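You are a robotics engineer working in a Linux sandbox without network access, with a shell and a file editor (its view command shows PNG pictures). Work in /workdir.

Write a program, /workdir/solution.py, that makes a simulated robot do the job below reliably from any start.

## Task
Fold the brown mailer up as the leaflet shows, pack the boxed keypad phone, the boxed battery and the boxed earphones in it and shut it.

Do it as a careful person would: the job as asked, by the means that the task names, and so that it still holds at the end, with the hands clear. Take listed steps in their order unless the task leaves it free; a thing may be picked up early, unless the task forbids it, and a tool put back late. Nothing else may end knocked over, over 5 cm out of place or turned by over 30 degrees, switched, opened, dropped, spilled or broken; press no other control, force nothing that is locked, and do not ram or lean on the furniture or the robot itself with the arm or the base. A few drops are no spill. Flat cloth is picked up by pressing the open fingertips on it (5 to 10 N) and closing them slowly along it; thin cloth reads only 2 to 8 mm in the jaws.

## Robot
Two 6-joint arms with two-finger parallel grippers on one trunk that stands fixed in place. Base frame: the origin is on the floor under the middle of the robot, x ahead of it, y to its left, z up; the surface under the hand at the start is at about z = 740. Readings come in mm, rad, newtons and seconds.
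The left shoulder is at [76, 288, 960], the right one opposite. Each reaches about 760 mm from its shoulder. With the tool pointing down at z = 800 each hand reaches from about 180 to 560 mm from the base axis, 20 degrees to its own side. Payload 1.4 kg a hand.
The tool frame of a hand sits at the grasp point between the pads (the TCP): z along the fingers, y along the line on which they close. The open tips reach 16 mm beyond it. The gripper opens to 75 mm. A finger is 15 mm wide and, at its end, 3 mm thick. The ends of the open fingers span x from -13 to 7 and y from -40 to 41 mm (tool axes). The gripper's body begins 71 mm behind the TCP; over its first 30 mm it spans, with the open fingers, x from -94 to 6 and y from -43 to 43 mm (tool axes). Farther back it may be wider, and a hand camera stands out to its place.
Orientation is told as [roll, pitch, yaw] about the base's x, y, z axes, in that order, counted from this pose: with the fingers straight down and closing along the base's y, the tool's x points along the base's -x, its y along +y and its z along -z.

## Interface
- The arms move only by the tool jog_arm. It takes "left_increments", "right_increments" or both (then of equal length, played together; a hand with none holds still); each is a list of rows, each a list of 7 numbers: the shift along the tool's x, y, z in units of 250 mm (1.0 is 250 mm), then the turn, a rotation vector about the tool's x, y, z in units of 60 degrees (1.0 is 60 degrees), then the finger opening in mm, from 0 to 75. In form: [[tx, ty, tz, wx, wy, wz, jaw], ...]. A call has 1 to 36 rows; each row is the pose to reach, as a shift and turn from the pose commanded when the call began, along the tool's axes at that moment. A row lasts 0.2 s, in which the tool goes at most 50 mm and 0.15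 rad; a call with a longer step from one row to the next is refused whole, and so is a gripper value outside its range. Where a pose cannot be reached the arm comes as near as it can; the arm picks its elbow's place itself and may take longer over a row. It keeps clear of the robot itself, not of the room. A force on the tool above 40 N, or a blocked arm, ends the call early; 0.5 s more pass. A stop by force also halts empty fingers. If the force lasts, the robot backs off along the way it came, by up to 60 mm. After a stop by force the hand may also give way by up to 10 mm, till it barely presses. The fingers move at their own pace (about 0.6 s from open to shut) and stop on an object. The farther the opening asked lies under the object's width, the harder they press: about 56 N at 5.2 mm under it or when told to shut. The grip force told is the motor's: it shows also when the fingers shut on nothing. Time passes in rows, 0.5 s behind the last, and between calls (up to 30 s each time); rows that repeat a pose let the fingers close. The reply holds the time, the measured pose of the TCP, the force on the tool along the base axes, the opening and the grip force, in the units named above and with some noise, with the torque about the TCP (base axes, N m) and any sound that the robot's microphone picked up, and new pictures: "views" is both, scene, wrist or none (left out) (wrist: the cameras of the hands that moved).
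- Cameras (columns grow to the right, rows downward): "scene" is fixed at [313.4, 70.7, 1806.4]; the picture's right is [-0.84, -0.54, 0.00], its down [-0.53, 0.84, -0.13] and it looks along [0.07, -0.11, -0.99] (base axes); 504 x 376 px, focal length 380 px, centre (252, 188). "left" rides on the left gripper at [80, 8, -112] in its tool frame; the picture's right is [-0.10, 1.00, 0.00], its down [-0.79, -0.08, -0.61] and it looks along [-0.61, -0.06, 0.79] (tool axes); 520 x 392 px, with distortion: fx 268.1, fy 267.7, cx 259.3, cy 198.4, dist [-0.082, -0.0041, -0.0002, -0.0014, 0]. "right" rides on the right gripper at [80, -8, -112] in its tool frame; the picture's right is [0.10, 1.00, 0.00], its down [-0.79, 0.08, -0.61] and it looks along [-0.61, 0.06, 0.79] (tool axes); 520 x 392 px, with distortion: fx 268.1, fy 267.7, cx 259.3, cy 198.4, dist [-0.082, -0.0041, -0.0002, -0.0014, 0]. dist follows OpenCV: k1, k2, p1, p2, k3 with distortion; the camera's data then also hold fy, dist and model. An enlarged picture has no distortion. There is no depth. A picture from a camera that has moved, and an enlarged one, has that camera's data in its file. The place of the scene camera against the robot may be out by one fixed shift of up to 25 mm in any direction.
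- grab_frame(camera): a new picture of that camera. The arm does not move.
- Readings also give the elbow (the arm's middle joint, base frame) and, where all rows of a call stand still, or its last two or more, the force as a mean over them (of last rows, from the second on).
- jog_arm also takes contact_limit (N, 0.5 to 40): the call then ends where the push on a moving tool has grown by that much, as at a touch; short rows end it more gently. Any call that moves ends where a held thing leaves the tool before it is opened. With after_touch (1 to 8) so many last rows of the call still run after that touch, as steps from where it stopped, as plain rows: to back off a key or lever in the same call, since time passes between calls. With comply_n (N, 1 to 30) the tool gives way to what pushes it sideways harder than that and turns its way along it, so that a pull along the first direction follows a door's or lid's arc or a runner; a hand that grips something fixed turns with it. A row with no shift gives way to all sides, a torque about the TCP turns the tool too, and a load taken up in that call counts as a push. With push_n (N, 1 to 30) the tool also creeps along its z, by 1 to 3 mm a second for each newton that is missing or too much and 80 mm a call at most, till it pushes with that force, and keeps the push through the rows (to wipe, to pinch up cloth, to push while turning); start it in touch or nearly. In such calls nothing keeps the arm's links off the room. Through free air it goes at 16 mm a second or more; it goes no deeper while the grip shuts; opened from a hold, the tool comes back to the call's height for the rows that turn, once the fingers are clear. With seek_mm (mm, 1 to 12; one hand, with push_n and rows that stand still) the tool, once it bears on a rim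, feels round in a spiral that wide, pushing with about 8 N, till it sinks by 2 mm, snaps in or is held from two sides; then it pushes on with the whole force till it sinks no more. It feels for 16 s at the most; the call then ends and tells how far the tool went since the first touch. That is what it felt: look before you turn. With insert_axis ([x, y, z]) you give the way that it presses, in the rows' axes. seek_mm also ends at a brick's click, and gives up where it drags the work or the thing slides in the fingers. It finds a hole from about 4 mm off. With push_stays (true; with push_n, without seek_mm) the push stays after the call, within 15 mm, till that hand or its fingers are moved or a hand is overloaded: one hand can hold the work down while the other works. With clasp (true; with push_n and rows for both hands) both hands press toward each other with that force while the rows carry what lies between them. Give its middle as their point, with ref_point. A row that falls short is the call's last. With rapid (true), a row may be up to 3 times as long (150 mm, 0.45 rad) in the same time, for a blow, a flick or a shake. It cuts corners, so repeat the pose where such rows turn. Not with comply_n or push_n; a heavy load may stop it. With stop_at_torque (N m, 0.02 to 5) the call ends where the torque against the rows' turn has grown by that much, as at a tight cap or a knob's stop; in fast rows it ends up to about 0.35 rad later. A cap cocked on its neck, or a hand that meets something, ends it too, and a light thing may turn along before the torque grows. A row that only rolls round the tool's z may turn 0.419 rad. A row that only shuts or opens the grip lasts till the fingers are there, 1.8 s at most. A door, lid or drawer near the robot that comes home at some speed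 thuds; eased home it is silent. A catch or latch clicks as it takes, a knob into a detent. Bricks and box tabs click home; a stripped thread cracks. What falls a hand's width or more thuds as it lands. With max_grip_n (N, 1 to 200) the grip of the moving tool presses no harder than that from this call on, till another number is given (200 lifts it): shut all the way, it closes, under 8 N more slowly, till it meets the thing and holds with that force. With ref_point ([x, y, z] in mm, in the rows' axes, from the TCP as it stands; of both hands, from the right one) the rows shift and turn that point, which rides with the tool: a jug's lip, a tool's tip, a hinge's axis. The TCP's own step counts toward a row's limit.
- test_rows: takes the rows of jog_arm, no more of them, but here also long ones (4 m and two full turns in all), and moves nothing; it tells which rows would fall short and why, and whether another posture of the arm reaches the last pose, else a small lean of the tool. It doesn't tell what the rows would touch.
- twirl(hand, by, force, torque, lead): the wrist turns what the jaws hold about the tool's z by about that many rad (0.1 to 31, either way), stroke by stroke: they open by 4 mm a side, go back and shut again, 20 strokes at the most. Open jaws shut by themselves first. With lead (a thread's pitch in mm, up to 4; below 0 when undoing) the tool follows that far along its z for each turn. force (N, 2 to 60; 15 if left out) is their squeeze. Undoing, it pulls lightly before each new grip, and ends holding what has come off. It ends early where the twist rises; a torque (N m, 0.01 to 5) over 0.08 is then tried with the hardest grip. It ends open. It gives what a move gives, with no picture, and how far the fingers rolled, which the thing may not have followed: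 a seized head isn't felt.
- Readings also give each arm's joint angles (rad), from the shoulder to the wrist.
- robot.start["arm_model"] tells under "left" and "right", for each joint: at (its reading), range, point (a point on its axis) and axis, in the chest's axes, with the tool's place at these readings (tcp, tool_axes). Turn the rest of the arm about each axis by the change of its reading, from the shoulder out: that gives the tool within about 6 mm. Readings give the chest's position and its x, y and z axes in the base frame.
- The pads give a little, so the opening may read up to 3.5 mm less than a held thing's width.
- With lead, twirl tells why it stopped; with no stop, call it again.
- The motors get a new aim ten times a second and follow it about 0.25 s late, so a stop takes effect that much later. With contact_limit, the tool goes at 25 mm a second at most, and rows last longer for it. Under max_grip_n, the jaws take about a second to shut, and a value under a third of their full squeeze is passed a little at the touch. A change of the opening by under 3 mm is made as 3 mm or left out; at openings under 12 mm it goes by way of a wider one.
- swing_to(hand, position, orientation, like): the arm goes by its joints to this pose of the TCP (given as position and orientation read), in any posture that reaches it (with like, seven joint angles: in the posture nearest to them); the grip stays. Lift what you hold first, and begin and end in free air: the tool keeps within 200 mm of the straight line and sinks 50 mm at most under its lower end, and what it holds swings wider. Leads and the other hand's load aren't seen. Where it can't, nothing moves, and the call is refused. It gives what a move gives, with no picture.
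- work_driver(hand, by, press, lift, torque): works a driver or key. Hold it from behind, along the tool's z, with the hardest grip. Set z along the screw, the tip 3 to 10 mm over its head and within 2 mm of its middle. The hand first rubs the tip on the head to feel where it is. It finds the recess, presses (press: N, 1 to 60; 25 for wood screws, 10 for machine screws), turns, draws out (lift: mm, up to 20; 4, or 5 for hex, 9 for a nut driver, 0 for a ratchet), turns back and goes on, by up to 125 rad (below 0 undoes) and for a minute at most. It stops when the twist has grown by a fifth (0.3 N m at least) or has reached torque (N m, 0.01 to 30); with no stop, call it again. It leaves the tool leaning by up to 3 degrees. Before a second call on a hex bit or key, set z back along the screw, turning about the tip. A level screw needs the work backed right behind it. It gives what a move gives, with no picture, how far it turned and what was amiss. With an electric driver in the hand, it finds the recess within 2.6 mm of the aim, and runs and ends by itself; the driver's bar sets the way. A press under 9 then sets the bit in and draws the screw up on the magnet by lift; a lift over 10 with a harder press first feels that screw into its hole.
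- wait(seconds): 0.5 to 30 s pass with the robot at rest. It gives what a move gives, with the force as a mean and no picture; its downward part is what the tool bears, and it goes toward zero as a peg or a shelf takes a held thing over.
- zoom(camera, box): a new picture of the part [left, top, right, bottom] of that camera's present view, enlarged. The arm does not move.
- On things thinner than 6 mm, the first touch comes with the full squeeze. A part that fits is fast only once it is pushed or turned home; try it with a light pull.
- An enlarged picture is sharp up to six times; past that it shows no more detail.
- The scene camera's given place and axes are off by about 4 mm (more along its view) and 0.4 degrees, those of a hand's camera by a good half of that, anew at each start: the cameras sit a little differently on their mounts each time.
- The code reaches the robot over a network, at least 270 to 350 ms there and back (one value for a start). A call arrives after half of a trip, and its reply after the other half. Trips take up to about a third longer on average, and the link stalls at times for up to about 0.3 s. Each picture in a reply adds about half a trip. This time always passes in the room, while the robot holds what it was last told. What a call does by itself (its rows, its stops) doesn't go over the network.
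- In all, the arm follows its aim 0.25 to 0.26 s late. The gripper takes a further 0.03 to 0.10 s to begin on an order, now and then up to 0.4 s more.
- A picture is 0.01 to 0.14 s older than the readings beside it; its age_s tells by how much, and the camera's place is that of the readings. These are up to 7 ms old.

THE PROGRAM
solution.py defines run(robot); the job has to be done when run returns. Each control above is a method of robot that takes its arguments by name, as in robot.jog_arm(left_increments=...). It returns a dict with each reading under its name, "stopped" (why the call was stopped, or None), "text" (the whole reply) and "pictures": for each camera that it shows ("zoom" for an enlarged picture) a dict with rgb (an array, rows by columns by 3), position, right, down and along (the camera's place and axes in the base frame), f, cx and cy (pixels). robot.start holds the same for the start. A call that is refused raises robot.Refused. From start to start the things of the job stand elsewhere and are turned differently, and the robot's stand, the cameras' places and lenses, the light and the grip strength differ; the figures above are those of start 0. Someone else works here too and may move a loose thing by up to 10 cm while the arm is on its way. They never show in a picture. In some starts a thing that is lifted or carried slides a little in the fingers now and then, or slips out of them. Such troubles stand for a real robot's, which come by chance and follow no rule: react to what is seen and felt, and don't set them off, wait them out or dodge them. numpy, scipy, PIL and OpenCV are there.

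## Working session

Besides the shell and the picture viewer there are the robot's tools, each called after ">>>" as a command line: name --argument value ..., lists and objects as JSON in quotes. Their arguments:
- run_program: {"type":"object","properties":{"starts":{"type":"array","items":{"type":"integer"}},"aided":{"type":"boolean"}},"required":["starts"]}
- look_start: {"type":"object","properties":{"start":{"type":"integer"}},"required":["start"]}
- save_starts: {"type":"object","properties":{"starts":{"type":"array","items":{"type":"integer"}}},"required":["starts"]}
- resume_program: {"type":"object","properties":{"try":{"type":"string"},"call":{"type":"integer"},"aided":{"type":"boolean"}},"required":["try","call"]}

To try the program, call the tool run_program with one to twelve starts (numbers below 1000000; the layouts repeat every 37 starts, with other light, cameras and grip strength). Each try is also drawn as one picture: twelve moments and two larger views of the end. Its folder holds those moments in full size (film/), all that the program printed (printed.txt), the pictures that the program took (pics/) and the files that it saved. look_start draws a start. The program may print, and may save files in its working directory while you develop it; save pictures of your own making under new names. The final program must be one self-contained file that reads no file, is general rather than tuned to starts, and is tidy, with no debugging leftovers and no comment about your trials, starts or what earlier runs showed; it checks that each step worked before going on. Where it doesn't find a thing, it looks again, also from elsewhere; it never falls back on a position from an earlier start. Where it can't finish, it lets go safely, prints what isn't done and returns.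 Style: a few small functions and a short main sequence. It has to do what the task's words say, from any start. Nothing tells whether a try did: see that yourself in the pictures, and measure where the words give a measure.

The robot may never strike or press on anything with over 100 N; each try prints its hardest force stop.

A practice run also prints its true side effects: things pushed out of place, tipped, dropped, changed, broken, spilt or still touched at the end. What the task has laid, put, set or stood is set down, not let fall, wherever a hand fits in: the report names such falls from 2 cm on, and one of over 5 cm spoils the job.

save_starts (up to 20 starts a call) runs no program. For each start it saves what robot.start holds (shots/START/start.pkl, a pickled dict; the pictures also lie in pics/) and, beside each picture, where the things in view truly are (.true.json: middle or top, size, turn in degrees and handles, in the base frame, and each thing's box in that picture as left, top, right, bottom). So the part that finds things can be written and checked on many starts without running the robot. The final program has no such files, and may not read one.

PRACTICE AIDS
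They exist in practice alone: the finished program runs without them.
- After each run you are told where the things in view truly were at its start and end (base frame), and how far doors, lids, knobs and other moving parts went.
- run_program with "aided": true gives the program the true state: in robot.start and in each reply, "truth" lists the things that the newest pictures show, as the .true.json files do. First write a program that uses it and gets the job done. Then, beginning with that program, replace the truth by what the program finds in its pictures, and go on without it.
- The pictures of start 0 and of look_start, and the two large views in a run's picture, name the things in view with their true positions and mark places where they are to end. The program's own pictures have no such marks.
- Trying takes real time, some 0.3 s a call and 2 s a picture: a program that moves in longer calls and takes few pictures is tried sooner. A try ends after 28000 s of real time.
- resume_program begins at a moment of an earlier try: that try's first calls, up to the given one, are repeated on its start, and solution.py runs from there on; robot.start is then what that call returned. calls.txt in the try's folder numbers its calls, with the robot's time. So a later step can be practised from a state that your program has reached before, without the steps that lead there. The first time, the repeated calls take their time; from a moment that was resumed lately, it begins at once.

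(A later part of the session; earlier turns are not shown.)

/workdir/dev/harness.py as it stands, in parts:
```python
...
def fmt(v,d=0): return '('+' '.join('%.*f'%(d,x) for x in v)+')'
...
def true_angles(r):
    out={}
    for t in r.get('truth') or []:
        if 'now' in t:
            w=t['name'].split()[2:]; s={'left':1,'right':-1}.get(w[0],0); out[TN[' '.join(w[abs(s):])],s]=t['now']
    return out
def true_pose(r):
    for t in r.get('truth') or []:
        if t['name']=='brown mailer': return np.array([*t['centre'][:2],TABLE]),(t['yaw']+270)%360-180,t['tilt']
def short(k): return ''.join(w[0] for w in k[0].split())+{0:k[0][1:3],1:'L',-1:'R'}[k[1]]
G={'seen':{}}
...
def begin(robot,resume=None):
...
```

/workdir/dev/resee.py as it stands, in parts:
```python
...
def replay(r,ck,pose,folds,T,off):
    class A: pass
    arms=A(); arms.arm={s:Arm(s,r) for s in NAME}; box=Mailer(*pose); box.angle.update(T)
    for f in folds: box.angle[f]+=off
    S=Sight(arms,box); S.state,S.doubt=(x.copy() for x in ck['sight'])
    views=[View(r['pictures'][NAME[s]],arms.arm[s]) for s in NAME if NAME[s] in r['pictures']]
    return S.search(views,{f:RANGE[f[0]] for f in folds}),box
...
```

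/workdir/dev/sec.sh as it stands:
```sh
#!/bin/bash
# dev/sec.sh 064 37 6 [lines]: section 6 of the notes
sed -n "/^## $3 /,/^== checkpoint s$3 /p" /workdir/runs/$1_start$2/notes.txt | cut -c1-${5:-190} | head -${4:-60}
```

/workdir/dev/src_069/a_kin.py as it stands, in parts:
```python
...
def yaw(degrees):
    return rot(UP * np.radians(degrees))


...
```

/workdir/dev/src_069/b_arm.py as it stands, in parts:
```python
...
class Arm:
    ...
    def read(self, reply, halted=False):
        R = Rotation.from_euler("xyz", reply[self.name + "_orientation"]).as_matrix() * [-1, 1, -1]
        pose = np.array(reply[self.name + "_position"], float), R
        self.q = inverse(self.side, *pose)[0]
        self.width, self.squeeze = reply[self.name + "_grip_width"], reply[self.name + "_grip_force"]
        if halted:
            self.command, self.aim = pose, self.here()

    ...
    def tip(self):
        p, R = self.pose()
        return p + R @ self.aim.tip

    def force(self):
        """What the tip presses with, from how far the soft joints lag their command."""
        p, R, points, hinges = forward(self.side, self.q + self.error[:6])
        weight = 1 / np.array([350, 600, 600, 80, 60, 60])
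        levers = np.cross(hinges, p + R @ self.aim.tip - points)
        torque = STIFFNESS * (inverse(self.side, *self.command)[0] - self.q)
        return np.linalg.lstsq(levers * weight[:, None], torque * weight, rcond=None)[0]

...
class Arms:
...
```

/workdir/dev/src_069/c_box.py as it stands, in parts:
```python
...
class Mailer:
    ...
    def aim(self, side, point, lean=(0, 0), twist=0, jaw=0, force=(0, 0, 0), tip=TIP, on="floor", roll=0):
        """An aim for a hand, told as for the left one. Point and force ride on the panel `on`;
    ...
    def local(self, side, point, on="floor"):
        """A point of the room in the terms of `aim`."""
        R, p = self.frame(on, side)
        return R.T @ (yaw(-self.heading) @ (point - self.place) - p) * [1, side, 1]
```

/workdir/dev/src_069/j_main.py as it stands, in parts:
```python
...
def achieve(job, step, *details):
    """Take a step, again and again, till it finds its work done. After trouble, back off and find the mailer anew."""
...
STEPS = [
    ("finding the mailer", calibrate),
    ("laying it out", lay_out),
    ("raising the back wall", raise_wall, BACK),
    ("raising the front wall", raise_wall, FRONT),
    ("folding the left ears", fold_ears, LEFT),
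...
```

```bash
cd /workdir; dev/sec.sh 069 78 14 40 200; echo; dev/sec.sh 069 66 14 60 200; for k in 61 130 91 82 88 100 96; do echo; dev/sec.sh 069 $k 14 60 170 | tail -6; done
```

```text
## 14 shutting the lid
577  see 402 (427.9 29.6) 0.9 /(425 27) 1 lid=0.8/-1.3 tuc=118.1/57.3
581 stop r(63 19 12) F(-0.2 0.4 0.4)  
582 stop r(63 22 -1) F(-0.1 -0.1 -10.6)  
583 over l(37 -19 183) F(-0.7 -0.3 -1.7) w48.9 g0 M(427 20) h0 t0 bac=91.2 tuc=64.9 lid=9
594 10 l(13 -16 162) F(-0.6 -0.2 0.3) w37.7 g0 r(63 22 -1) F(-0.2 0.0 -10.7) M(401 21) h1 t0 lid=13.6 tuc=56.5
599 25 l(-7 -15 144) F(-1.1 -0.2 -1.0) w40.6 g0 r(63 22 -1) F(-0.4 0.2 -10.7) M(386 22) h1 t0 lid=20.1
603 40 l(-30 -15 122) F(-0.8 -0.3 -1.1) w45.5 g0 r(63 22 -1) F(-0.4 0.2 -10.7) M(356 20) h5 t0 
610 52 l(-37 -16 104) F(-0.9 -0.5 -1.6) w45.5 g0 r(63 22 -1) F(-0.4 0.2 -10.7) M(330 18) h13 t0 lid=19.8
612 62 l(-42 -17 88) F(-0.1 -0.2 -1.6) w45.5 g0 r(63 22 -1) F(-0.4 0.2 -10.7) M(330 17) h13 t0 lid=32.7
619 74 l(-40 -17 74) F(-0.6 -2.0 -7.1) w45.2 g0 r(63 22 -1) F(-0.4 0.2 -10.7) M(329 17) h13 t0 lid=44.3 wR=87.9
620 open l(-20 -8 71) F(-0.9 -0.0 -2.3) w69.9 g0 M(273 16) h11 t0 lid=23.8 wR=85.7
621 pressed l(-23 0 46) F(-0.6 -0.1 -3.2) w69.9 g0 M(266 15) h10 t0 
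622 up l(-50 149 256) F(-0.8 0.5 2.3) w70.2 g0  
623  see 9 (503.5 26.0) -29.5 /(266 15) 10 lid=91.0/22.9 tuc=91.0/None
623 TROUBLE the mailer is not where it was @shut:1603 survey:968 measure:749 l(-187 129 140) F(0.5 -0.4 0.1) r(14 215 140) F(0.3 1.3 0.9)  
633  see 43 (721.4 57.3) 5.7 /(266 15) 10 
633 found 43 (721.4 57.3) 5.7  
633 TROUBLE the mailer is not to be found @find_again:860 l(-421 318 161) F(0.0 -0.3 -1.2) r(-488 341 160) F(0.1 -0.0 -0.3)  
643  see 38 (721.6 54.6) 5.4 /(266 15) 10 
643 found 38 (721.6 54.6) 5.4  
643 TROUBLE the mailer is not to be found @find_again:860 l(-423 318 161) F(-0.0 -0.6 -1.0) r(-486 341 161) F(-0.0 -0.2 -0.3)  
653  see 38 (720.9 57.9) 5.6 /(266 15) 10 
653 found 38 (720.9 57.9) 5.6  
653 TROUBLE the mailer is not to be found @find_again:860 l(-424 315 160) F(0.0 -0.5 0.2) r(-487 341 161) F(-0.0 0.1 -1.2)  
663  see 41 (722.1 49.0) 5.3 /(266 15) 10 
663 found 41 (722.1 49.0) 5.3  
663 TROUBLE the mailer is not to be found @find_again:860 l(-424 323 162) F(-0.1 -0.4 -1.6) r(-485 334 161) F(-0.1 -0.0 -1.1)  
673  see 41 (721.0 55.2) 5.6 /(266 15) 10 
673 found 41 (721.0 55.2) 5.6  
673 TROUBLE the mailer is not to be found @find_again:860 l(-423 318 161) F(0.1 -0.5 -0.8) r(-486 338 160) F(-0.1 -0.0 -0.3)  
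683  see 35 (720.1 58.4) 6.0 /(266 15) 10 
683 found 35 (720.1 58.4) 6.0  
683 TROUBLE the mailer is not to be found @find_again:860 l(-421 319 161) F(0.1 -0.7 -0.8) r(-489 338 160) F(0.0 0.0 -0.3)  
693  see 39 (720.3 55.7) 6.0 /(266 15) 10 
693 found 39 (720.3 55.7) 6.0  
693 TROUBLE the mailer is not to be found @find_again:860 l(-420 322 162) F(-0.0 -0.5 -1.6) r(-490 336 161) F(0.0 -0.1 -0.5)  
FAILED shutting the lid

## 14 shutting the lid
600  see 391 (422.8 19.1) -1.4 /(419 22) -1 lid=-1.7/-1.3 tuc=58.0/49.9
604 stop r(64 20 12) F(2.0 -2.4 0.5) M(418 22) h-1 t0 
605 stop r(64 25 -0) F(0.7 -1.9 -10.6)  
606 over l(33 -17 210) F(0.1 0.2 0.3) w46.0 g0  tuc=56.7
619 10 l(11 -15 161) F(-0.8 0.5 0.7) w37.8 g0 r(64 24 -0) F(0.7 -1.8 -10.6) M(394 25) h-3 t0 lid=15.3 bac=91.2 tuc=60.2
624 25 l(-14 -15 142) F(-1.1 0.4 -0.9) w41.0 g0 r(64 24 -0) F(0.7 -1.8 -10.7) M(374 26) h-5 t0 lid=21.8
629 40 l(-34 -14 120) F(-1.2 -0.3 -2.0) w45.6 g0 r(64 24 -0) F(0.7 -1.8 -10.7) M(348 29) h-4 t0 lid=24.6
634 52 l(-38 -16 102) F(-2.1 0.0 -2.0) w45.6 g0 r(64 24 -0) F(0.7 -1.8 -10.7) M(344 29) h-3 t0 lid=35.1 wR=86.8
642 62 l(-43 -18 87) F(-2.7 0.1 -6.6) w45.2 g0 r(64 24 -0) F(0.7 -1.8 -10.7) M(340 29) h-4 t0 lid=49.8 wR=88.1
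647 74 l(-47 -17 71) F(3.2 -2.7 -10.0) w45.6 g0 r(64 24 -0) F(0.6 -1.7 -10.6)  lid=85.6 tuc=53.7
648 open l(-16 -15 78) F(-1.0 0.1 -4.2) w69.4 g0 M(305 33) h-6 t0 
649 pressed l(-15 -14 76) F(4.8 -2.4 -15.7) w69.4 g0  
650 up l(-50 147 257) F(-0.5 0.6 2.3) w69.4 g0  lid=53.2 tuc=50.8
651  see 76 (350.3 30.7) 20.6 /(305 33) -6 lid=87.4/None tuc=91.0/None
   real 3534
== checkpoint s14 651 t=1295

616 open l(-12 -15 79) F(-1.7 0.5 -3.5) w70.3 g1 M(400 27) h1 t0 lid=76.6 tuc=100 fro=89.1
617 pressed l(-13 -14 65) F(0.9 -0.5 -9.1) w70.3 g0  lid=91.1 tuc=88.5
618 up l(-51 147 257) F(-0.4 0.8 2.4) w70.3 g0  
619  see 509 (395.9 22.3) 0.6 /(400 27) 1 lid=87.8/None tuc=87.8/None
   real 3435
== checkpoint s14 619 t=1257

694 open l(-16 -13 75) F(-1.4 0.4 -2.8) w70.4 g1 M(393 3) h-7 t0 lid=78.7 tuc=98.9 fro=89.2
695 pressed l(-15 -11 63) F(1.5 -0.9 -9.3) w70.1 g0  lid=91.2 tuc=88.4
696 up l(-51 149 256) F(0.0 0.2 1.9) w70.1 g0  lid=88.9 tuc=90.7
697  see 398 (399.9 4.3) -6.7 /(393 3) -7 lid=87.9/None tuc=91.0/None
   real 3757
== checkpoint s14 697 t=1415

619 open l(-12 -14 76) F(-2.3 0.9 -2.2) w70.3 g1 M(399 -9) h-1 t0 lid=78.8 tuc=98.8
620 pressed l(-14 -15 64) F(1.0 -0.5 -9.2) w70.3 g0  lid=91.1 tuc=88.5
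621 up l(-52 149 255) F(-0.8 0.9 2.8) w70.3 g0  
622  see 450 (391.0 -7.5) -1.1 /(399 -9) -1 lid=87.3/None tuc=86.0/None
   real 3514
== checkpoint s14 622 t=1275

629 open l(-14 -11 76) F(-1.7 0.1 -3.1) w69.0 g1 M(392 5) h1 t0 lid=80.2 tuc=97.9
630 pressed l(-15 -12 65) F(1.2 -1.1 -9.8) w69.0 g0  lid=91.2 tuc=88.4
631 up l(-50 148 259) F(-0.3 0.2 1.4) w69.0 g0  lid=87.4 tuc=92.1
632  see 458 (397.9 2.0) 0.2 /(392 5) 1 lid=88.4/None tuc=87.2/None
   real 3453
== checkpoint s14 632 t=1272

675 open l(-14 -10 75) F(-1.9 0.5 -2.5) w70.5 g1 M(406 4) h-2 t0 lid=80.7 tuc=97.5 fro=89.1
676 pressed l(-15 -10 64) F(1.4 -1.0 -9.8) w70.2 g0  lid=91.2 tuc=88.4
677 up l(-53 152 254) F(-0.1 0.1 2.2) w70.2 g0  
678  see 552 (394.1 3.9) -2.2 /(406 4) -2 lid=87.6/None tuc=86.7/None
   real 3679
== checkpoint s14 678 t=1349

631 open l(-10 -13 80) F(-1.8 -0.0 -4.0) w70.0 g1 M(398 -4) h-2 t0 tuc=100.7 lid=75.1 fro=88.9
632 pressed l(-12 -12 64) F(0.7 -0.8 -8.9) w70.0 g0  lid=91.1 tuc=88.6
633 up l(-52 147 258) F(-0.4 0.3 1.8) w70.0 g0  
634  see 528 (403.1 -4.7) -2.0 /(398 -4) -2 lid=87.4/None tuc=87.8/None
   real 3606
== checkpoint s14 634 t=1300

684 open l(-8 -13 80) F(-2.1 0.3 -3.5) w70.4 g1 M(396 -1) h-1 t0 lid=76.2 tuc=100 fro=88.7
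685 pressed l(-10 -14 66) F(0.5 -0.8 -9.4) w70.4 g0  lid=91.5 tuc=88.1
686 up l(-51 148 257) F(-0.6 0.6 2.1) w70.4 g0  
687  see 534 (394.8 -7.5) -1.3 /(396 -1) -1 lid=87.6/None tuc=87.4/None
   real 3706
== checkpoint s14 687 t=1376
```

```bash
cd /workdir; for k in 78 66 61 130 82; do echo "== $k"; dev/sec.sh 069 $k 11 30 170; done; for k in 61 130 82 88; do echo "== $k"; dev/sec.sh 069 $k 14 11 170; done
```

```text
== 78
## 11 folding the tuck flap
510  see 358 (423.4 20.6) 1.2 /(421 18) 1 lid=5.7/0.1 tuc=-8.8/-0.5
512 grip r(59 71 132) F(0.6 -0.6 -8.8) w2.1 g58 M(424 19) h1 t0 wR=-0.1 lid=2.3
514 at l(82 7 210) F(0.2 -0.3 -0.2)  
528 peak False l(-0 3 192) F(-1.7 0.1 -3.0) M(421 18) h4 t0 tuc=73.5 wR=0.9 lid=3.7 bac=91.1
529 off l(19 85 228) F(-0.6 0.5 2.3) M(424 20) h1 t0 lid=2.5 tuc=57.5
529 bent r(58 70 132) F(0.2 0.2 -8.5) w2.1 g58  
531  see 355 (426.8 22.6) 1.3 /(425 20) 1 lid=7.2/1.4 tuc=78.5/57.5
   real 2957
== checkpoint s11 531 t=1133
== 66
## 11 folding the tuck flap
516  see 395 (421.9 20.9) 0.0 /(418 23) 1 lid=2.8/0.6 tuc=2.7/0.0
518 grip r(60 73 128) F(1.2 -1.3 -8.4) w2.3 g53  
520 at l(80 4 215) F(-0.3 0.5 0.4)  
546 peak True l(29 9 152) F(5.4 -3.5 -1.7) M(432 22) h-5 t4 wR=-2.6 tuc=74.8 lid=2.1
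547 off l(21 84 231) F(-0.4 0.6 2.1) M(429 20) h-3 t0 lid=-0.5 tuc=49.9
547 bent r(66 79 128) F(-0.2 -2.6 -9.2) w2.3 g53  
549  see 384 (428.9 19.5) -1.3 /(424 22) -1 lid=2.7/0.3 tuc=62.1/49.9
   real 3044
== checkpoint s11 549 t=1118
== 61
## 11 folding the tuck flap
501  see 494 (420.1 21.0) 2.2 /(422 26) 3 lid=4.8/0.7 tuc=-7.3/-0.0
503 grip r(56 73 126) F(1.0 -0.8 -8.2) w2.4 g55 M(421 26) h3 t0 wR=0.2
505 at l(80 4 211) F(0.1 0.4 0.7)  
530 peak True l(29 3 152) F(0.8 -0.5 -2.8)  tuc=139.9
531 off l(16 84 228) F(-0.7 1.1 2.4)  tuc=75.5
531 bent r(55 72 126) F(1.2 -0.7 -8.1) w2.4 g55  
533  see 401 (418.4 22.1) 2.3 /(421 26) 3 lid=4.1/0.3 tuc=74.2/75.4
   real 2974
== checkpoint s11 533 t=1095
== 130
## 11 folding the tuck flap
539  see 433 (423.8 1.6) 0.1 /(416 0) 0 lid=3.6/0.5 tuc=-1.2/0.0
541 grip r(60 73 131) F(1.9 -1.8 -8.9) w2.2 g56 M(415 1) h0 t0 
543 at l(84 7 216) F(0.2 -0.6 -0.8)  
572 peak True l(36 3 152) F(5.5 -5.4 -4.3) M(433 -4) h-8 t10 wR=-3.4 tuc=85 lid=7.8
573 off l(24 85 232) F(-0.4 0.4 0.9) M(426 -6) h-5 t0 wR=-2.1 lid=-1.8 tuc=48.2
573 bent r(66 83 131) F(1.1 -5.0 -10.5) w2.6 g55  
575  see 356 (428.5 0.1) -2.1 /(421 -1) -2 lid=2.0/-0.7 tuc=60.1/48.2
576  see 349 (428.9 0.1) -2.0 /(421 -1) -2 lid=1.7/-0.7 tuc=57.0/48.2
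578 grip r(60 72 131) F(1.3 -1.2 -8.7) w2.2 g55 M(420 -1) h-3 t0 wR=-0.2
580 at l(45 5 219) F(-0.2 0.2 -0.1) M(420 0) h-3 t0 
603 peak True l(36 5 154) F(3.6 -1.5 -1.3) M(421 0) h-4 t1 tuc=134.8
604 off l(26 85 234) F(-0.6 0.6 1.1) M(421 0) h-4 t0 tuc=77.9
604 bent r(61 72 131) F(1.0 -0.9 -8.7) w2.2 g55  
606  see 431 (427.2 1.5) -3.0 /(420 0) -3 lid=0.6/-1.3 tuc=82.4/77.9
   real 3297
== checkpoint s11 606 t=1245
== 82
## 11 folding the tuck flap
518  see 437 (417.5 -1.8) 1.1 /(412 1) 2 lid=3.7/0.1 tuc=-1.9/0.0
520 grip r(60 73 129) F(1.4 -1.2 -8.4) w2.3 g59 M(411 1) h2 t0 
522 at l(82 5 213) F(0.2 -0.1 0.5)  
545 peak True l(35 6 151) F(1.9 -1.8 -2.1) M(413 3) h1 t0 tuc=139.8
546 off l(22 84 231) F(-0.5 0.6 2.3)  tuc=79.6
546 bent r(61 72 129) F(1.1 -0.9 -8.2) w2.3 g59  
548  see 450 (418.6 0.7) 0.8 /(412 3) 2 lid=4.8/0.7 tuc=79.5/79.6
   real 3037
== checkpoint s11 548 t=1115
== 61
## 14 shutting the lid
584  see 498 (413.7 20.0) 1.7 /(416 26) 3 lid=-0.5/-1.4 tuc=77.3/75.3
588 stop r(63 21 11) F(2.0 -2.4 0.5)  
589 stop r(62 23 1) F(0.6 -1.4 -10.8)  
590 over l(26 -16 197) F(0.2 0.2 0.1) w51.4 g0  
596 10 l(10 -15 159) F(-0.1 1.0 -1.7) w37.4 g0 r(62 23 1) F(0.6 -1.3 -10.8)  tuc=119.1 bac=90.7 lid=6.7
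605 25 l(-11 -16 144) F(-2.4 -0.2 -3.3) w40.2 g3 r(62 23 1) F(0.6 -1.3 -10.8) M(414 26) h2 t0 tuc=121 lid=17.3
608 40 l(-28 -17 123) F(-1.9 0.3 -3.5) w45.8 g2 r(62 23 1) F(0.6 -1.3 -10.8) M(413 26) h2 t0 tuc=122.6 lid=31
610 52 l(-42 -16 102) F(-0.9 0.6 -3.4) w45.8 g3 r(62 23 1) F(0.6 -1.3 -10.8)  tuc=120.1 lid=48.1 wR=88 wL=88
613 62 l(-46 -15 84) F(0.3 1.2 -2.6) w45.8 g2 r(62 23 1) F(0.6 -1.3 -10.9)  tuc=118.2 lid=60.5
615 74 l(-47 -15 69) F(2.1 -0.3 -5.0) w44.1 g2 r(62 23 1) F(0.6 -1.3 -10.9) M(414 27) h3 t0 tuc=119.7 lid=69.7
== 130
## 14 shutting the lid
659  see 490 (421.9 1.0) -3.6 /(413 1) -3 lid=-1.9/-1.3 tuc=81.8/77.7
664 stop r(63 21 10) F(1.3 -1.0 -0.3)  
665 stop r(61 23 1) F(-0.2 -0.5 -10.6) M(412 2) h-4 t0 
666 over l(27 -14 197) F(-0.1 -0.4 -1.1) w52.2 g0  
674 10 l(11 -15 160) F(-0.1 -0.6 -2.6) w37.4 g1 r(61 23 1) F(-0.2 -0.4 -10.7)  tuc=118.8 bac=90.3 lid=5.2
682 25 l(-13 -16 144) F(-2.5 -0.5 -4.4) w40.0 g3 r(61 23 1) F(-0.1 -0.6 -10.7) M(411 2) h-4 t0 tuc=119.8 bac=91.2 lid=17.6
685 40 l(-30 -16 123) F(-1.1 -0.7 -5.1) w45.4 g1 r(61 23 1) F(-0.1 -0.6 -10.7) M(409 2) h-4 t0 tuc=122.6 lid=30.3
687 52 l(-39 -16 102) F(-0.5 -0.7 -5.3) w45.4 g2 r(61 23 1) F(-0.1 -0.6 -10.7)  tuc=124.9 lid=43.9
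689 62 l(-47 -16 83) F(0.3 -0.4 -4.7) w45.4 g2 r(61 23 1) F(-0.1 -0.6 -10.7)  tuc=123.3 lid=57.7
  STOP 690 stopped in row 2 (left hand): the held thing left the tool; the commanded pose is now the measured o
== 82
## 14 shutting the lid
596  see 470 (415.6 -0.9) 0.7 /(408 2) 1 lid=1.3/-1.4 tuc=80.0/79.4
601 stop r(65 20 12) F(1.9 -2.1 0.3)  
602 stop r(62 25 0) F(1.0 -1.9 -10.7)  
603 over l(25 -17 196) F(0.1 0.3 0.5) w52.1 g0  
609 10 l(13 -15 159) F(-0.5 0.9 -1.6) w37.3 g2 r(62 25 0) F(1.0 -1.9 -10.8)  tuc=119.5 bac=90.5 lid=5.6
616 25 l(-9 -15 146) F(-2.3 -0.4 -2.5) w40.3 g2 r(62 25 0) F(0.8 -1.8 -10.8) M(406 2) h1 t0 lid=15.9
620 40 l(-26 -16 124) F(-2.1 -0.4 -3.5) w45.5 g2 r(62 25 0) F(1.0 -1.9 -10.8)  tuc=122.3 lid=30
622 52 l(-40 -16 103) F(-1.0 -0.0 -3.4) w45.5 g2 r(62 25 0) F(1.0 -1.9 -10.8)  tuc=119.7 lid=47.4 wL=88
625 62 l(-45 -15 86) F(0.1 0.5 -2.4) w45.5 g2 r(62 25 0) F(0.9 -1.9 -10.8)  tuc=117.9 lid=59
628 74 l(-44 -15 71) F(1.0 -0.8 -4.7) w43.2 g3 r(62 25 0) F(0.8 -1.7 -10.7) M(405 3) h1 t0 tuc=125.6 lid=67.3
== 88
## 14 shutting the lid
632  see 499 (416.0 2.0) 0.6 /(425 2) 1 lid=-0.9/-1.4 tuc=77.6/74.5
637 stop r(63 20 11) F(1.6 -2.0 0.6)  
638 stop r(62 24 -1) F(1.0 -1.6 -10.4) M(424 2) h1 t0 
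639 over l(27 -15 196) F(-0.1 0.3 0.4) w51.6 g0  
645 10 l(12 -15 158) F(-0.2 0.8 -1.6) w37.3 g0 r(62 24 -1) F(0.8 -1.6 -10.6)  tuc=121.4 bac=90.6 lid=5.7
652 25 l(-11 -15 144) F(-2.2 0.0 -3.2) w38.3 g3 r(62 25 -1) F(0.7 -1.6 -10.6)  tuc=122.4 lid=18.6
  STOP 659 stopped in row 1 (left hand): the held thing left the tool; the commanded pose is now the measured o
663 40 l(-35 -15 120) F(-0.3 1.0 -3.6) w45.9 g2 r(63 24 -2) F(0.2 -0.8 -10.1) M(424 1) h2 t0 tuc=113.3 lid=40 wL=87.6
667 52 l(-42 -15 100) F(1.4 1.5 -1.9) w45.6 g2 r(63 24 -2) F(0.3 -0.8 -10.1)  tuc=116 lid=52.1
669 62 l(-44 -13 84) F(2.0 0.9 -1.7) w45.6 g2 r(63 24 -2) F(0.3 -0.8 -10.1) M(426 2) h1 t0 lid=60.6
```

```bash
cd /workdir; cat dev/tr.py; python dev/tr.py 069:130 543 573 l tuc lid | cut -c1-150;  python dev/tr.py 069:61 505 531 l tuc lid | cut -c1-150
```

```text
# python dev/tr.py RUN from to side panels... : tip in the TRUE box frame (uses the last checkpoint's arm errors)
import sys,glob,pickle,os
sys.path.insert(0,'/workdir/dev')
from dry import *
run=glob.glob('/workdir/runs/%s*'%sys.argv[1].replace(':','_start'))[0]; L=pickle.load(open(run+'/log.pkl','rb'))
a,b=map(int,sys.argv[2:4]); sides=[{'l':1,'r':-1}[c] for c in sys.argv[4]]
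cks=sorted((pickle.load(open(f,'rb')) for f in glob.glob(run+'/ck_*.pkl')),key=lambda d:abs(d['n']-a)); ck=cks[0]
TN={'front wall':'front','back wall':'back','lid':'lid','tuck flap':'tuck','front ear':'front ear','back ear':'back ear','outer wall':'outer','wall top':'rim','inner wall':'inner','lid wing':'wing'}
def angles(r):
    out={}
    for t in r.get('truth') or []:
        if 'now' in t:
            w=t['name'].split()[2:]; s={'left':1,'right':-1}.get(w[0],0); out[short((TN[' '.join(w[abs(s):])],s))]=t['now']
    return out
box=Mailer(0,0,0); vars(box).update(ck['box'])
for r in L:
    if a<=r['n']<=b and 'left_position' in r:
        s=''
        for side in sides:
            arm=Arm(side,r); arm.error=ck['arms'][side]['error']; arm.read(r,True)
            s+=' %s%s w%.0f'%(NAME[side][0],fmt(box.local(side,arm.tip())),arm.width)
        A=angles(r); M=[t for t in r.get('truth') or [] if t['name']=='brown mailer']
        print(r['n'],'%.0fs'%r['time'],s,' '.join('%s=%s'%(k,A.get(k)) for k in sys.argv[5:]),'M%s %d'%(fmt(M[0]['centre'][:2]),(M[0]['yaw']+270)%360-180) if M else '',r.get('heard') or '')
543 1146s  l(89 6 218) w0 tuc=0.0 lid=-0.5 M(415 1) 0 
544 1148s  l(74 6 215) w0 tuc=4.4 lid=-0.3 M(415 1) 0 
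545 1149s  l(59 6 214) w0 tuc=10.7 lid=0.8 M(413 0) 1 
546 1150s  l(59 6 218) w0 tuc=9.2 lid=0.8 M(412 -1) 2 
547 1151s  l(59 5 219) w0 tuc=8.4 lid=0.8 M(412 -1) 2 
548 1152s  l(56 5 219) w0 tuc=11.3 lid=0.8 M(412 -1) 2 
549 1153s  l(54 5 218) w0 tuc=12.7 lid=1.0 M(412 -1) 2 
550 1155s  l(50 6 217) w0 tuc=16.4 lid=1.2 M(411 -1) 2 
551 1156s  l(47 5 216) w0 tuc=17.5 lid=1.3 M(411 -1) 2 
552 1157s  l(45 5 216) w0 tuc=17.6 lid=1.4 M(411 -1) 3 
553 1158s  l(43 5 215) w0 tuc=18.4 lid=1.4 M(410 -2) 3 
554 1159s  l(41 1 210) w0 tuc=23.5 lid=1.4 M(410 -2) 3 
555 1160s  l(37 1 207) w0 tuc=30.8 lid=1.4 M(410 -2) 3 
556 1161s  l(29 1 202) w0 tuc=47.5 lid=1.4 M(410 -2) 3 
557 1163s  l(-14 4 165) w0 tuc=90.6 lid=0.0 M(411 -1) 2 
558 1164s  l(-1 10 175) w0 tuc=67.8 lid=-1.2 M(415 2) 0 
559 1165s  l(16 10 189) w0 tuc=51.8 lid=-1.2 M(419 4) -2 
560 1167s  l(24 9 191) w0 tuc=48.5 lid=-1.2 M(421 4) -3 
561 1168s  l(37 5 188) w0 tuc=48.6 lid=2.2 M(425 2) -6 
562 1169s  l(24 6 170) w0 tuc=70.9 lid=3.1 M(426 2) -6 
563 1170s  l(24 6 170) w0 tuc=71.3 lid=3.3 M(426 2) -6 
564 1171s  l(23 6 170) w0 tuc=71.2 lid=3.3 M(426 2) -6 
565 1172s  l(25 8 157) w0 tuc=84.4 lid=3.9 M(426 2) -6 
566 1173s  l(25 8 157) w0 tuc=84.1 lid=4.2 M(426 1) -6 
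567 1174s  l(26 7 159) w0 tuc=83.0 lid=4.2 M(427 1) -6 
568 1176s  l(28 6 160) w0 tuc=81.8 lid=4.3 M(428 0) -6 
569 1177s  l(43 2 161) w0 tuc=79.4 lid=7.1 M(433 -3) -8 
570 1178s  l(42 2 161) w0 tuc=79.4 lid=7.6 M(433 -4) -8 
571 1179s  l(41 2 157) w0 tuc=83.1 lid=7.8 M(433 -4) -8 
572 1180s  l(40 1 154) w0 tuc=85.0 lid=7.8 M(433 -4) -8 
573 1184s  l(30 84 234) w0 tuc=48.2 lid=-1.8 M(426 -6) -5 
505 1055s  l(86 3 212) w0 tuc=-0.0 lid=1.4 M(421 26) 3 
506 1056s  l(70 2 210) w0 tuc=4.5 lid=1.6 M(421 26) 3 
507 1057s  l(71 2 215) w0 tuc=2.6 lid=1.6 M(421 26) 3 
508 1058s  l(71 3 217) w0 tuc=1.5 lid=1.6 M(421 26) 3 
509 1060s  l(60 3 218) w0 tuc=7.8 lid=2.1 M(421 25) 3 
510 1061s  l(54 4 218) w0 tuc=10.0 lid=2.6 M(420 25) 4 
511 1062s  l(51 4 217) w0 tuc=11.5 lid=2.7 M(419 25) 4 
512 1063s  l(47 4 217) w0 tuc=14.6 lid=2.9 M(419 25) 4 
513 1064s  l(45 4 216) w0 tuc=14.7 lid=3.0 M(419 25) 4 
514 1065s  l(43 4 216) w0 tuc=14.4 lid=3.1 M(418 24) 5 
515 1066s  l(41 5 215) w0 tuc=14.4 lid=3.1 M(418 24) 5 
516 1068s  l(38 4 214) w0 tuc=20.2 lid=3.1 M(418 24) 5 
517 1069s  l(34 3 209) w0 tuc=28.0 lid=3.1 M(418 24) 5 
518 1070s  l(25 4 201) w0 tuc=49.8 lid=3.1 M(418 24) 5 
519 1071s  l(5 3 175) w0 tuc=97.3 lid=2.7 M(418 24) 5 
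520 1072s  l(7 5 176) w0 tuc=96.8 lid=2.2 M(418 24) 5 
521 1074s  l(8 5 182) w0 tuc=91.1 lid=1.6 M(418 24) 5 
522 1074s  l(14 7 184) w0 tuc=88.9 lid=1.1 M(419 26) 4 
523 1076s  l(30 5 183) w0 tuc=91.6 lid=1.0 M(421 27) 3 
524 1077s  l(28 4 182) w0 tuc=92.5 lid=1.0 M(421 27) 3 
525 1078s  l(28 3 179) w0 tuc=97.3 lid=1.1 M(421 27) 3 
526 1079s  l(27 3 178) w0 tuc=100.0 lid=1.2 M(421 27) 3 
527 1080s  l(33 3 164) w0 tuc=125.6 lid=1.2 M(421 26) 3 
528 1081s  l(30 2 164) w0 tuc=125.3 lid=1.2 M(421 26) 3 
529 1082s  l(28 1 163) w0 tuc=123.6 lid=1.3 M(421 26) 3 
530 1084s  l(34 0 154) w0 tuc=139.9 lid=1.3 M(421 26) 3 
531 1087s  l(22 83 230) w0 tuc=75.5 lid=1.2 M(421 26) 3 
```

```bash
cd /workdir; for d in runs/06[3-9]_*; do [ -f $d/notes.txt ] && sed -n '/^## 11 /,/^== checkpoint s11/p' $d/notes.txt | grep -A3 ' peak ' | grep 'peak\|see' | sed 's/F([^)]*)//; s/see [0-9]* .* lid/lid/' | tr '\n' ' ' | sed "s|^|${d#runs/} |" | cut -c1-260; echo; done | grep peak
```

```text
064_start68 476 peak l(5 1 191)  M(437 -10) h3 t0 tuc=77.7 wR=1.9 lid=1.2 bac=90.5 479  lid=-1.4/-0.6 tuc=66.9/59.0 
064_start71 531 peak l(1 2 194)  M(427 -18) h3 t0 tuc=72.4 lid=3.7 bac=90.9 534  lid=4.1/1.5 tuc=58.2/58.1 550 peak l(34 4 153)  M(434 -16) h0 t0 tuc=138.3 553  lid=5.2/1.2 tuc=75.0/75.5 
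066_start40 561 peak False l(3 6 187)  M(412 -12) h2 t0 tuc=79.2 lid=2.6 bac=90.9 564  lid=6.7/0.7 tuc=62.6/61.5 583 peak True l(33 4 152)   tuc=141.2 586  lid=5.0/0.2 tuc=78.2/79.0 
066_start43 669 peak True l(32 4 154)  M(421 -12) h-1 t0 tuc=139.1 672  lid=-0.7/-0.5 tuc=78.1/73.8 
066_start47 511 peak True l(30 6 150)  M(437 -3) h0 t0 tuc=137.1 514  lid=7.9/1.4 tuc=70.9/72.9 
066_start51 534 peak True l(35 6 152)  M(428 -12) h0 t0 tuc=139.2 537  lid=3.1/0.5 tuc=80.1/79.7 
066_start55 522 peak True l(34 3 152)  M(430 -6) h-1 t0 tuc=142.2 525  lid=6.6/1.5 tuc=77.6/78.6 
066_start58 535 peak True l(35 5 153)  M(429 -7) h-1 t0 tuc=141.7 538  lid=4.2/0.8 tuc=80.6/81.4 
066_start59 517 peak False l(6 2 189)  M(417 -5) h4 t0 tuc=80.6 wR=1.4 lid=1.7 bac=90.6 520  lid=3.0/0.4 tuc=63.9/58.6 537 peak True l(34 5 154)  M(422 -3) h1 t0 tuc=138.3 540  lid=2.4/0.3 tuc=73.9/73.0 
066_start70 541 peak True l(34 5 151)  M(421 -15) h-3 t0 tuc=139 wR=-1.1 544  lid=5.6/1.0 tuc=77.9/78.2 
068_start2 555 peak True l(35 5 152)  M(423 22) h1 t0 tuc=139.6 558  lid=6.4/1.5 tuc=78.3/79.7 
068_start34 539 peak True l(27 5 149)  M(425 19) h0 t0 tuc=136.7 542  lid=6.4/1.4 tuc=69.8/71.4 
068_start43 547 peak True l(27 8 146)  M(435 17) h1 t0 tuc=138.9 550  lid=0.8/0.2 tuc=80.7/79.4 
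068_start44 537 peak False l(-2 6 184)  M(418 16) h4 t0 wR=1.3 tuc=85.1 lid=2.3 bac=91 540  lid=7.4/0.6 tuc=58.9/59.8 558 peak True l(34 4 153)   tuc=139.5 561  lid=5.1/0.0 tuc=74.3/75.2 
068_start48 553 peak False l(27 9 142)  M(422 15) h1 t0 tuc=141.8 556  lid=4.8/1.0 tuc=79.9/80.0 
068_start49 503 peak True l(31 4 153)  M(421 16) h-1 t0 tuc=137.5 506  lid=5.9/1.3 tuc=73.2/73.8 
069_start100 521 peak False l(4 1 191)  M(412 -5) h3 t0 tuc=72.3 lid=3.6 524  lid=5.2/1.5 tuc=59.6/57.7 540 peak True l(31 6 152)   tuc=135.5 543  lid=4.5/1.4 tuc=75.5/72.2 
069_start130 572 peak True l(36 3 152)  M(433 -4) h-8 t10 wR=-3.4 tuc=85 lid=7.8 575  lid=2.0/-0.7 tuc=60.1/48.2 603 peak True l(36 5 154)  M(421 0) h-4 t1 tuc=134.8 606  lid=0.6/-1.3 tuc=82.4/77.9 
069_start61 530 peak True l(29 3 152)   tuc=139.9 533  lid=4.1/0.3 tuc=74.2/75.4 
069_start66 546 peak True l(29 9 152)  M(432 22) h-5 t4 wR=-2.6 tuc=74.8 lid=2.1 549  lid=2.7/0.3 tuc=62.1/49.9 
069_start78 528 peak False l(-0 3 192)  M(421 18) h4 t0 tuc=73.5 wR=0.9 lid=3.7 bac=91.1 531  lid=7.2/1.4 tuc=78.5/57.5 
069_start82 545 peak True l(35 6 151)  M(413 3) h1 t0 tuc=139.8 548  lid=4.8/0.7 tuc=79.5/79.6 
069_start88 557 peak False l(1 3 187)  M(423 0) h4 t0 tuc=80.5 wR=1.2 lid=2.6 bac=90.8 560  lid=4.7/0.6 tuc=64.3/59.4 576 peak True l(34 4 153)   tuc=139.7 579  lid=5.5/0.0 tuc=73.8/74.6 
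069_start91 535 peak True l(33 3 152)  M(422 -11) h0 t0 tuc=139.5 538  lid=2.1/0.2 tuc=81.6/79.4 
069_start96 593 peak True l(34 6 153)  M(415 -3) h0 t0 tuc=140.8 596  lid=3.4/0.6 tuc=79.1/78.6 
```

```bash
cd /workdir; sed -n '505,512p' runs/069_start61/calls.txt | cut -c1-300; python - <<'E'
import pickle
L=pickle.load(open('/workdir/runs/069_start61/log.pkl','rb'))
for r in L:
    if 504<=r['n']<=531: print(r['n'],r['left_force'],r['right_force'],[t['now'] for t in r.get('truth') or [] if 'tuck' in t['name']])
print(r['text'][:900])
E
```

```text
505 1054.8 s jog_arm
506 1056.1 s jog_arm
507 1057.1 s jog_arm
508 1058.2 s jog_arm
509 1059.5 s jog_arm
510 1060.8 s jog_arm
511 1061.9 s jog_arm
512 1063.2 s jog_arm
504 [-2.9, 0.7, 1.2] [2.6, 1.2, 9.2] [-0.0]
505 [-2.7, 0.3, -0.9] [-0.4, 0.9, 8.1] [-0.0]
506 [3.7, -1.5, 0.2] [-0.4, -0.3, 8.6] [4.5]
507 [3.8, -0.4, 0.2] [0.3, -1.0, 8.1] [2.6]
508 [-1.9, 1.1, -2.1] [-1.2, 0.0, 8.1] [1.5]
509 [0.3, -1.1, -2.4] [-1.6, -0.3, 8.6] [7.8]
510 [5.5, 0.4, -0.9] [1.0, -0.8, 8.3] [10.0]
511 [-0.6, 0.6, -1.9] [-0.5, -1.1, 7.6] [11.5]
512 [11.6, -2.7, 2.9] [-0.8, -0.4, 8.5] [14.6]
513 [4.9, -1.3, 2.2] [-0.9, -0.6, 8.5] [14.7]
514 [5.4, -1.5, 1.5] [-1.7, -1.3, 8.2] [14.4]
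515 [0.0, 1.6, -1.4] [-1.7, -0.8, 8.9] [14.4]
516 [9.3, -0.1, 6.6] [-0.8, -1.5, 8.8] [20.2]
517 [2.4, 2.6, 4.7] [-0.4, -2.0, 8.5] [28.0]
518 [-0.9, 1.5, 4.5] [-0.4, -1.7, 7.1] [49.8]
519 [2.7, -0.9, 5.3] [0.0, -1.1, 9.3] [97.3]
520 [2.5, -1.9, 1.2] [0.4, -0.3, 7.9] [96.8]
521 [1.9, -0.1, 0.9] [0.4, -0.2, 8.6] [91.1]
522 [0.5, -1.0, 2.7] [0.1, -0.3, 7.5] [88.9]
523 [1.4, -0.4, 3.8] [1.2, 0.1, 9.1] [91.6]
524 [-0.5, 0.7, 5.3] [0.1, -0.4, 7.7] [92.5]
525 [-2.1, 1.8, 4.8] [-1.1, 0.8, 7.8] [97.3]
526 [-2.5, 2.8, 4.4] [-0.5, 0.5, 8.8] [100.0]
527 [0.4, 0.6, 4.3] [0.4, -0.2, 8.6] [125.6]
528 [-3.8, 3.4, 2.2] [-0.8, -0.5, 8.6] [125.3]
529 [1.7, -1.1, 3.6] [-0.8, -0.7, 8.9] [123.6]
530 [-2.7, 2.2, 2.8] [-0.1, -0.2, 10.8] [139.9]
531 [-0.8, -1.3, -2.0] [0.0, 0.5, 9.5] [75.5]
time: 1256.7
left_position: [386.1, 234.0, 889.0]
left_orientation: [-0.78, -0.168, 0.091]
left_force: [-0.4, -1.1, 0.3]
left_mean force: [-2.9, -1.45, -0.48]
left_wrist_torque: [0.01, 0.0, 0.01]
left_grip_width: 0.0
left_grip_force: 37.1
left_joint angles: [-0.154, 0.363, 0.0, 1.946, 0.728, 0.782, -0.089]
left_elbow: [172.0, 317.0, 1207.1]
right_position: [401.5, -187.3, 888.8]
right_orientation: [0.773, -0.142, -0.011]
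right_force: [2.2, 0.2, -1.5]
right_mean force: [3.98, -0.36, -0.77]
right_wrist_torque: [0.01, -0.01, -0.01]
right_grip_width: 0.0
right_grip_force: 42.5
right_joint angles: [-0.01, 0.435, 0.0, 1.841, 0.723, 0.798, 0.0]
right_elbow: [190.9, -301.0, 1199.0]
left joints allow a turn about the tool's z of: [1.92, -2.269]
right joints allow a turn about the tool's z of: [2.094, -2.094]
chest position: [-0.0, 0.2, 960.0]
chest axes: [[1.0, 0.0, 0.0], [0.0, 1.0, 0.0], [0.0, 0
```

```bash
cd /workdir; cat > dev/replay.py <<'E'
# python dev/replay.py 069:61 STEP from to [sides] [panels] : rerun a step of solution_069 on the logged replies, printing aims and forces
import sys,os,pickle,glob,tempfile
run,start=sys.argv[1].split(':'); step=int(sys.argv[2]); a,b=map(int,sys.argv[3:5]); sides=sys.argv[5]; panels=sys.argv[6:]
d='/workdir/runs/%s_start%s'%(run,start); L={r['n']:r for r in pickle.load(open(d+'/log.pkl','rb'))}
os.chdir(tempfile.mkdtemp()); exec(open('/workdir/dev/solution_%s.py'%run).read())
n0=pickle.load(open(d+'/ck_s%d.pkl'%(step-1),'rb'))['n']
def get(n):
    f=d+'/p%04d.pkl'%n
    return pickle.load(open(f,'rb')) if os.path.exists(f) else L[n]
class R:
    Refused=Exception; n=n0; start=[L[k] for k in sorted(L) if k<=n0 and 'left_position' in L[k]][-1]
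    def __getattr__(s,k):
        def call(**kw):
            s.n+=1
            if s.n>b+1: raise SystemExit
            return get(s.n)
        return call
job=begin(R(),('%s_start%s/'%(run,start),'s%d'%(step-1))) if 0 else None
import glob as _g; _gg=_g.glob; _g.glob=lambda p:[d+'/ck_s%d.pkl'%(step-1)]
job=begin(R(),('x','y')); _g.glob=_gg
_m=Arms.move
def mv(self,ways,*x,**k):
    r=_m(self,ways,*x,**k); n=G['spy'].n; box=job.box
    if a<=n<=b:
        T={short(k):v for k,v in true_angles(G['spy'].last).items()}; P=true_pose(G['spy'].last); W=yaw(-box.heading)
        print(n,*['%s aim%s f%s tip%s F%s w%.0f |'%(c,fmt(box.local(s,self[s].aim.point)),fmt(W@np.array(self[s].aim.force,float)*[1,s,1],1),fmt(box.local(s,self[s].tip())),fmt(W@self[s].force()*[1,s,1],1),self[s].width) for c in sides for s in [{'l':1,'r':-1}[c]]],*['%s=%s'%(p,T.get(p)) for p in panels],'M%s %d t%d'%(fmt(P[0][:2]),P[1],P[2]) if P else '')
    return r
Arms.move=mv
try: achieve(job,*STEPS[step][1:])
except SystemExit: pass
E
python dev/replay.py 069:61 11 505 530 l tuc lid;  python dev/replay.py 069:78 11 514 528 l tuc lid
```

```text
505 l aim(83 5 212) f(0.0 0.0 0.0) tip(80 4 211) F(0.1 0.4 0.7) w0 | tuc=-0.0 lid=1.4 M(421 26) 3 t0
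506 l aim(70 5 216) f(-1.7 0.0 -0.3) tip(64 4 209) F(-1.2 0.8 1.4) w0 | tuc=4.5 lid=1.6 M(421 26) 3 t0
507 l aim(70 5 216) f(-1.5 0.8 1.1) tip(65 3 214) F(-1.1 1.3 2.1) w0 | tuc=2.6 lid=1.6 M(421 26) 3 t0
508 l aim(70 5 216) f(-1.1 1.2 1.5) tip(65 5 216) F(-0.3 0.9 2.0) w0 | tuc=1.5 lid=1.6 M(421 26) 3 t0
509 l aim(56 5 221) f(-2.2 1.1 1.1) tip(54 4 217) F(-2.1 1.6 2.1) w0 | tuc=7.8 lid=2.1 M(421 25) 3 t0
510 l aim(42 5 218) f(-1.8 1.6 0.7) tip(48 5 217) F(-2.1 1.4 1.2) w0 | tuc=10.0 lid=2.6 M(420 25) 4 t0
511 l aim(42 5 218) f(-2.6 1.9 1.3) tip(45 5 216) F(-3.1 2.3 2.1) w0 | tuc=11.5 lid=2.7 M(419 25) 4 t0
512 l aim(31 5 211) f(-2.3 2.3 1.0) tip(41 5 215) F(-3.6 2.1 0.3) w0 | tuc=14.6 lid=2.9 M(419 25) 4 t0
513 l aim(31 5 211) f(-3.4 2.2 0.6) tip(39 5 214) F(-4.6 2.1 0.1) w0 | tuc=14.7 lid=3.0 M(419 25) 4 t0
514 l aim(31 5 211) f(-4.3 2.1 0.3) tip(37 6 214) F(-4.9 1.6 -0.3) w0 | tuc=14.4 lid=3.1 M(418 24) 5 t0
515 l aim(31 5 211) f(-4.9 1.8 -0.3) tip(35 6 214) F(-5.6 1.4 -0.7) w0 | tuc=14.4 lid=3.1 M(418 24) 5 t0
516 l aim(22 5 200) f(-4.3 1.5 -1.4) tip(32 5 212) F(-4.5 -0.2 -4.5) w0 | tuc=20.2 lid=3.1 M(418 24) 5 t0
517 l aim(22 5 200) f(-4.8 0.4 -3.5) tip(28 5 208) F(-5.0 -0.4 -5.2) w0 | tuc=28.0 lid=3.1 M(418 24) 5 t0
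518 l aim(22 5 200) f(-5.1 -0.2 -4.9) tip(19 5 200) F(-4.7 -0.4 -4.8) w0 | tuc=49.8 lid=3.1 M(418 24) 5 t0
519 l aim(17 5 187) f(-3.6 -0.3 -5.3) tip(-1 5 174) F(-2.2 0.8 -2.5) w0 | tuc=97.3 lid=2.7 M(418 24) 5 t0
520 l aim(17 5 187) f(-2.3 0.8 -2.9) tip(1 7 175) F(-0.9 1.5 -0.7) w0 | tuc=96.8 lid=2.2 M(418 24) 5 t0
521 l aim(17 5 187) f(-1.2 1.5 -0.9) tip(2 7 180) F(0.5 1.1 -0.2) w0 | tuc=91.1 lid=1.6 M(418 24) 5 t0
522 l aim(17 5 187) f(0.2 1.4 -0.5) tip(9 9 183) F(1.2 0.6 -0.3) w0 | tuc=88.9 lid=1.1 M(419 26) 4 t0
523 l aim(16 5 173) f(2.3 0.9 -0.4) tip(24 7 182) F(2.4 -0.6 -2.6) w0 | tuc=91.6 lid=1.0 M(421 27) 3 t0
524 l aim(16 5 173) f(2.2 -0.2 -2.1) tip(23 6 181) F(2.0 -1.2 -3.8) w0 | tuc=92.5 lid=1.0 M(421 27) 3 t0
525 l aim(16 5 173) f(2.1 -1.0 -3.6) tip(22 5 178) F(1.5 -1.4 -4.1) w0 | tuc=97.3 lid=1.1 M(421 27) 3 t0
526 l aim(16 5 173) f(1.7 -1.2 -4.1) tip(22 5 176) F(1.0 -1.5 -4.2) w0 | tuc=100.0 lid=1.2 M(421 27) 3 t0
527 l aim(21 5 160) f(2.1 -1.3 -3.7) tip(28 5 162) F(1.0 -1.2 -3.2) w0 | tuc=125.6 lid=1.2 M(421 26) 3 t0
528 l aim(21 5 160) f(1.0 -1.1 -3.3) tip(25 4 162) F(-0.1 -0.7 -2.7) w0 | tuc=125.3 lid=1.2 M(421 26) 3 t0
529 l aim(21 5 160) f(0.2 -0.8 -2.9) tip(23 3 161) F(-0.5 -0.2 -2.4) w0 | tuc=123.6 lid=1.3 M(421 26) 3 t0
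530 l aim(29 5 149) f(0.6 -0.3 -1.7) tip(29 3 152) F(0.8 -0.5 -2.8) w0 | tuc=139.9 lid=1.3 M(421 26) 3 t0
514 l aim(84 5 211) f(0.0 0.0 0.0) tip(82 7 210) F(0.2 -0.3 -0.2) w0 | tuc=-0.5 lid=2.3 M(424 19) 1 t0
515 l aim(71 5 216) f(-1.7 0.0 -0.3) tip(66 6 209) F(-1.4 0.1 1.1) w0 | tuc=4.5 lid=2.5 M(424 19) 1 t0
516 l aim(71 5 216) f(-1.4 0.1 0.7) tip(67 6 212) F(-0.9 0.1 1.5) w0 | tuc=3.5 lid=2.5 M(424 19) 1 t0
517 l aim(71 5 216) f(-1.0 0.2 1.2) tip(67 5 215) F(-0.4 0.1 1.3) w0 | tuc=1.8 lid=2.5 M(424 19) 1 t0
518 l aim(57 5 221) f(-2.3 0.2 0.9) tip(57 4 217) F(-2.3 0.7 1.8) w0 | tuc=7.3 lid=3.1 M(424 19) 2 t0
519 l aim(44 5 218) f(-2.1 0.6 0.6) tip(50 5 216) F(-2.7 0.9 1.2) w0 | tuc=11.3 lid=3.6 M(423 18) 2 t0
520 l aim(44 5 218) f(-3.0 1.1 1.4) tip(47 5 216) F(-3.3 1.2 1.9) w0 | tuc=12.0 lid=3.7 M(423 18) 2 t0
521 l aim(31 5 211) f(-2.8 1.5 1.1) tip(43 6 214) F(-4.0 1.1 0.8) w0 | tuc=14.1 lid=4.0 M(422 18) 3 t0
522 l aim(31 5 211) f(-4.1 1.5 1.0) tip(40 6 214) F(-5.1 0.9 0.4) w0 | tuc=14.1 lid=4.0 M(422 18) 3 t0
523 l aim(31 5 211) f(-5.1 1.3 0.6) tip(38 6 214) F(-5.7 0.6 0.2) w0 | tuc=13.9 lid=4.1 M(421 18) 3 t0
524 l aim(31 5 211) f(-5.7 0.9 0.2) tip(37 6 213) F(-6.2 0.4 -0.2) w0 | tuc=14.9 lid=4.1 M(421 18) 4 t0
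525 l aim(22 5 200) f(-5.3 0.7 -0.7) tip(32 6 212) F(-5.8 -0.5 -3.4) w0 | tuc=22.3 lid=4.2 M(421 17) 4 t0
526 l aim(22 5 200) f(-5.6 -0.4 -2.7) tip(23 6 206) F(-5.5 -1.2 -4.0) w0 | tuc=39.2 lid=4.2 M(421 17) 4 t0
527 l aim(22 5 200) f(-5.3 -1.2 -4.0) tip(12 1 201) F(-4.1 -0.6 -3.9) w0 | tuc=55.8 lid=4.1 M(421 17) 4 t0
528 l aim(22 5 200) f(-4.1 -0.7 -4.4) tip(-0 3 192) F(-1.7 0.1 -3.0) w0 | tuc=73.5 lid=3.7 M(421 18) 4 t0
```

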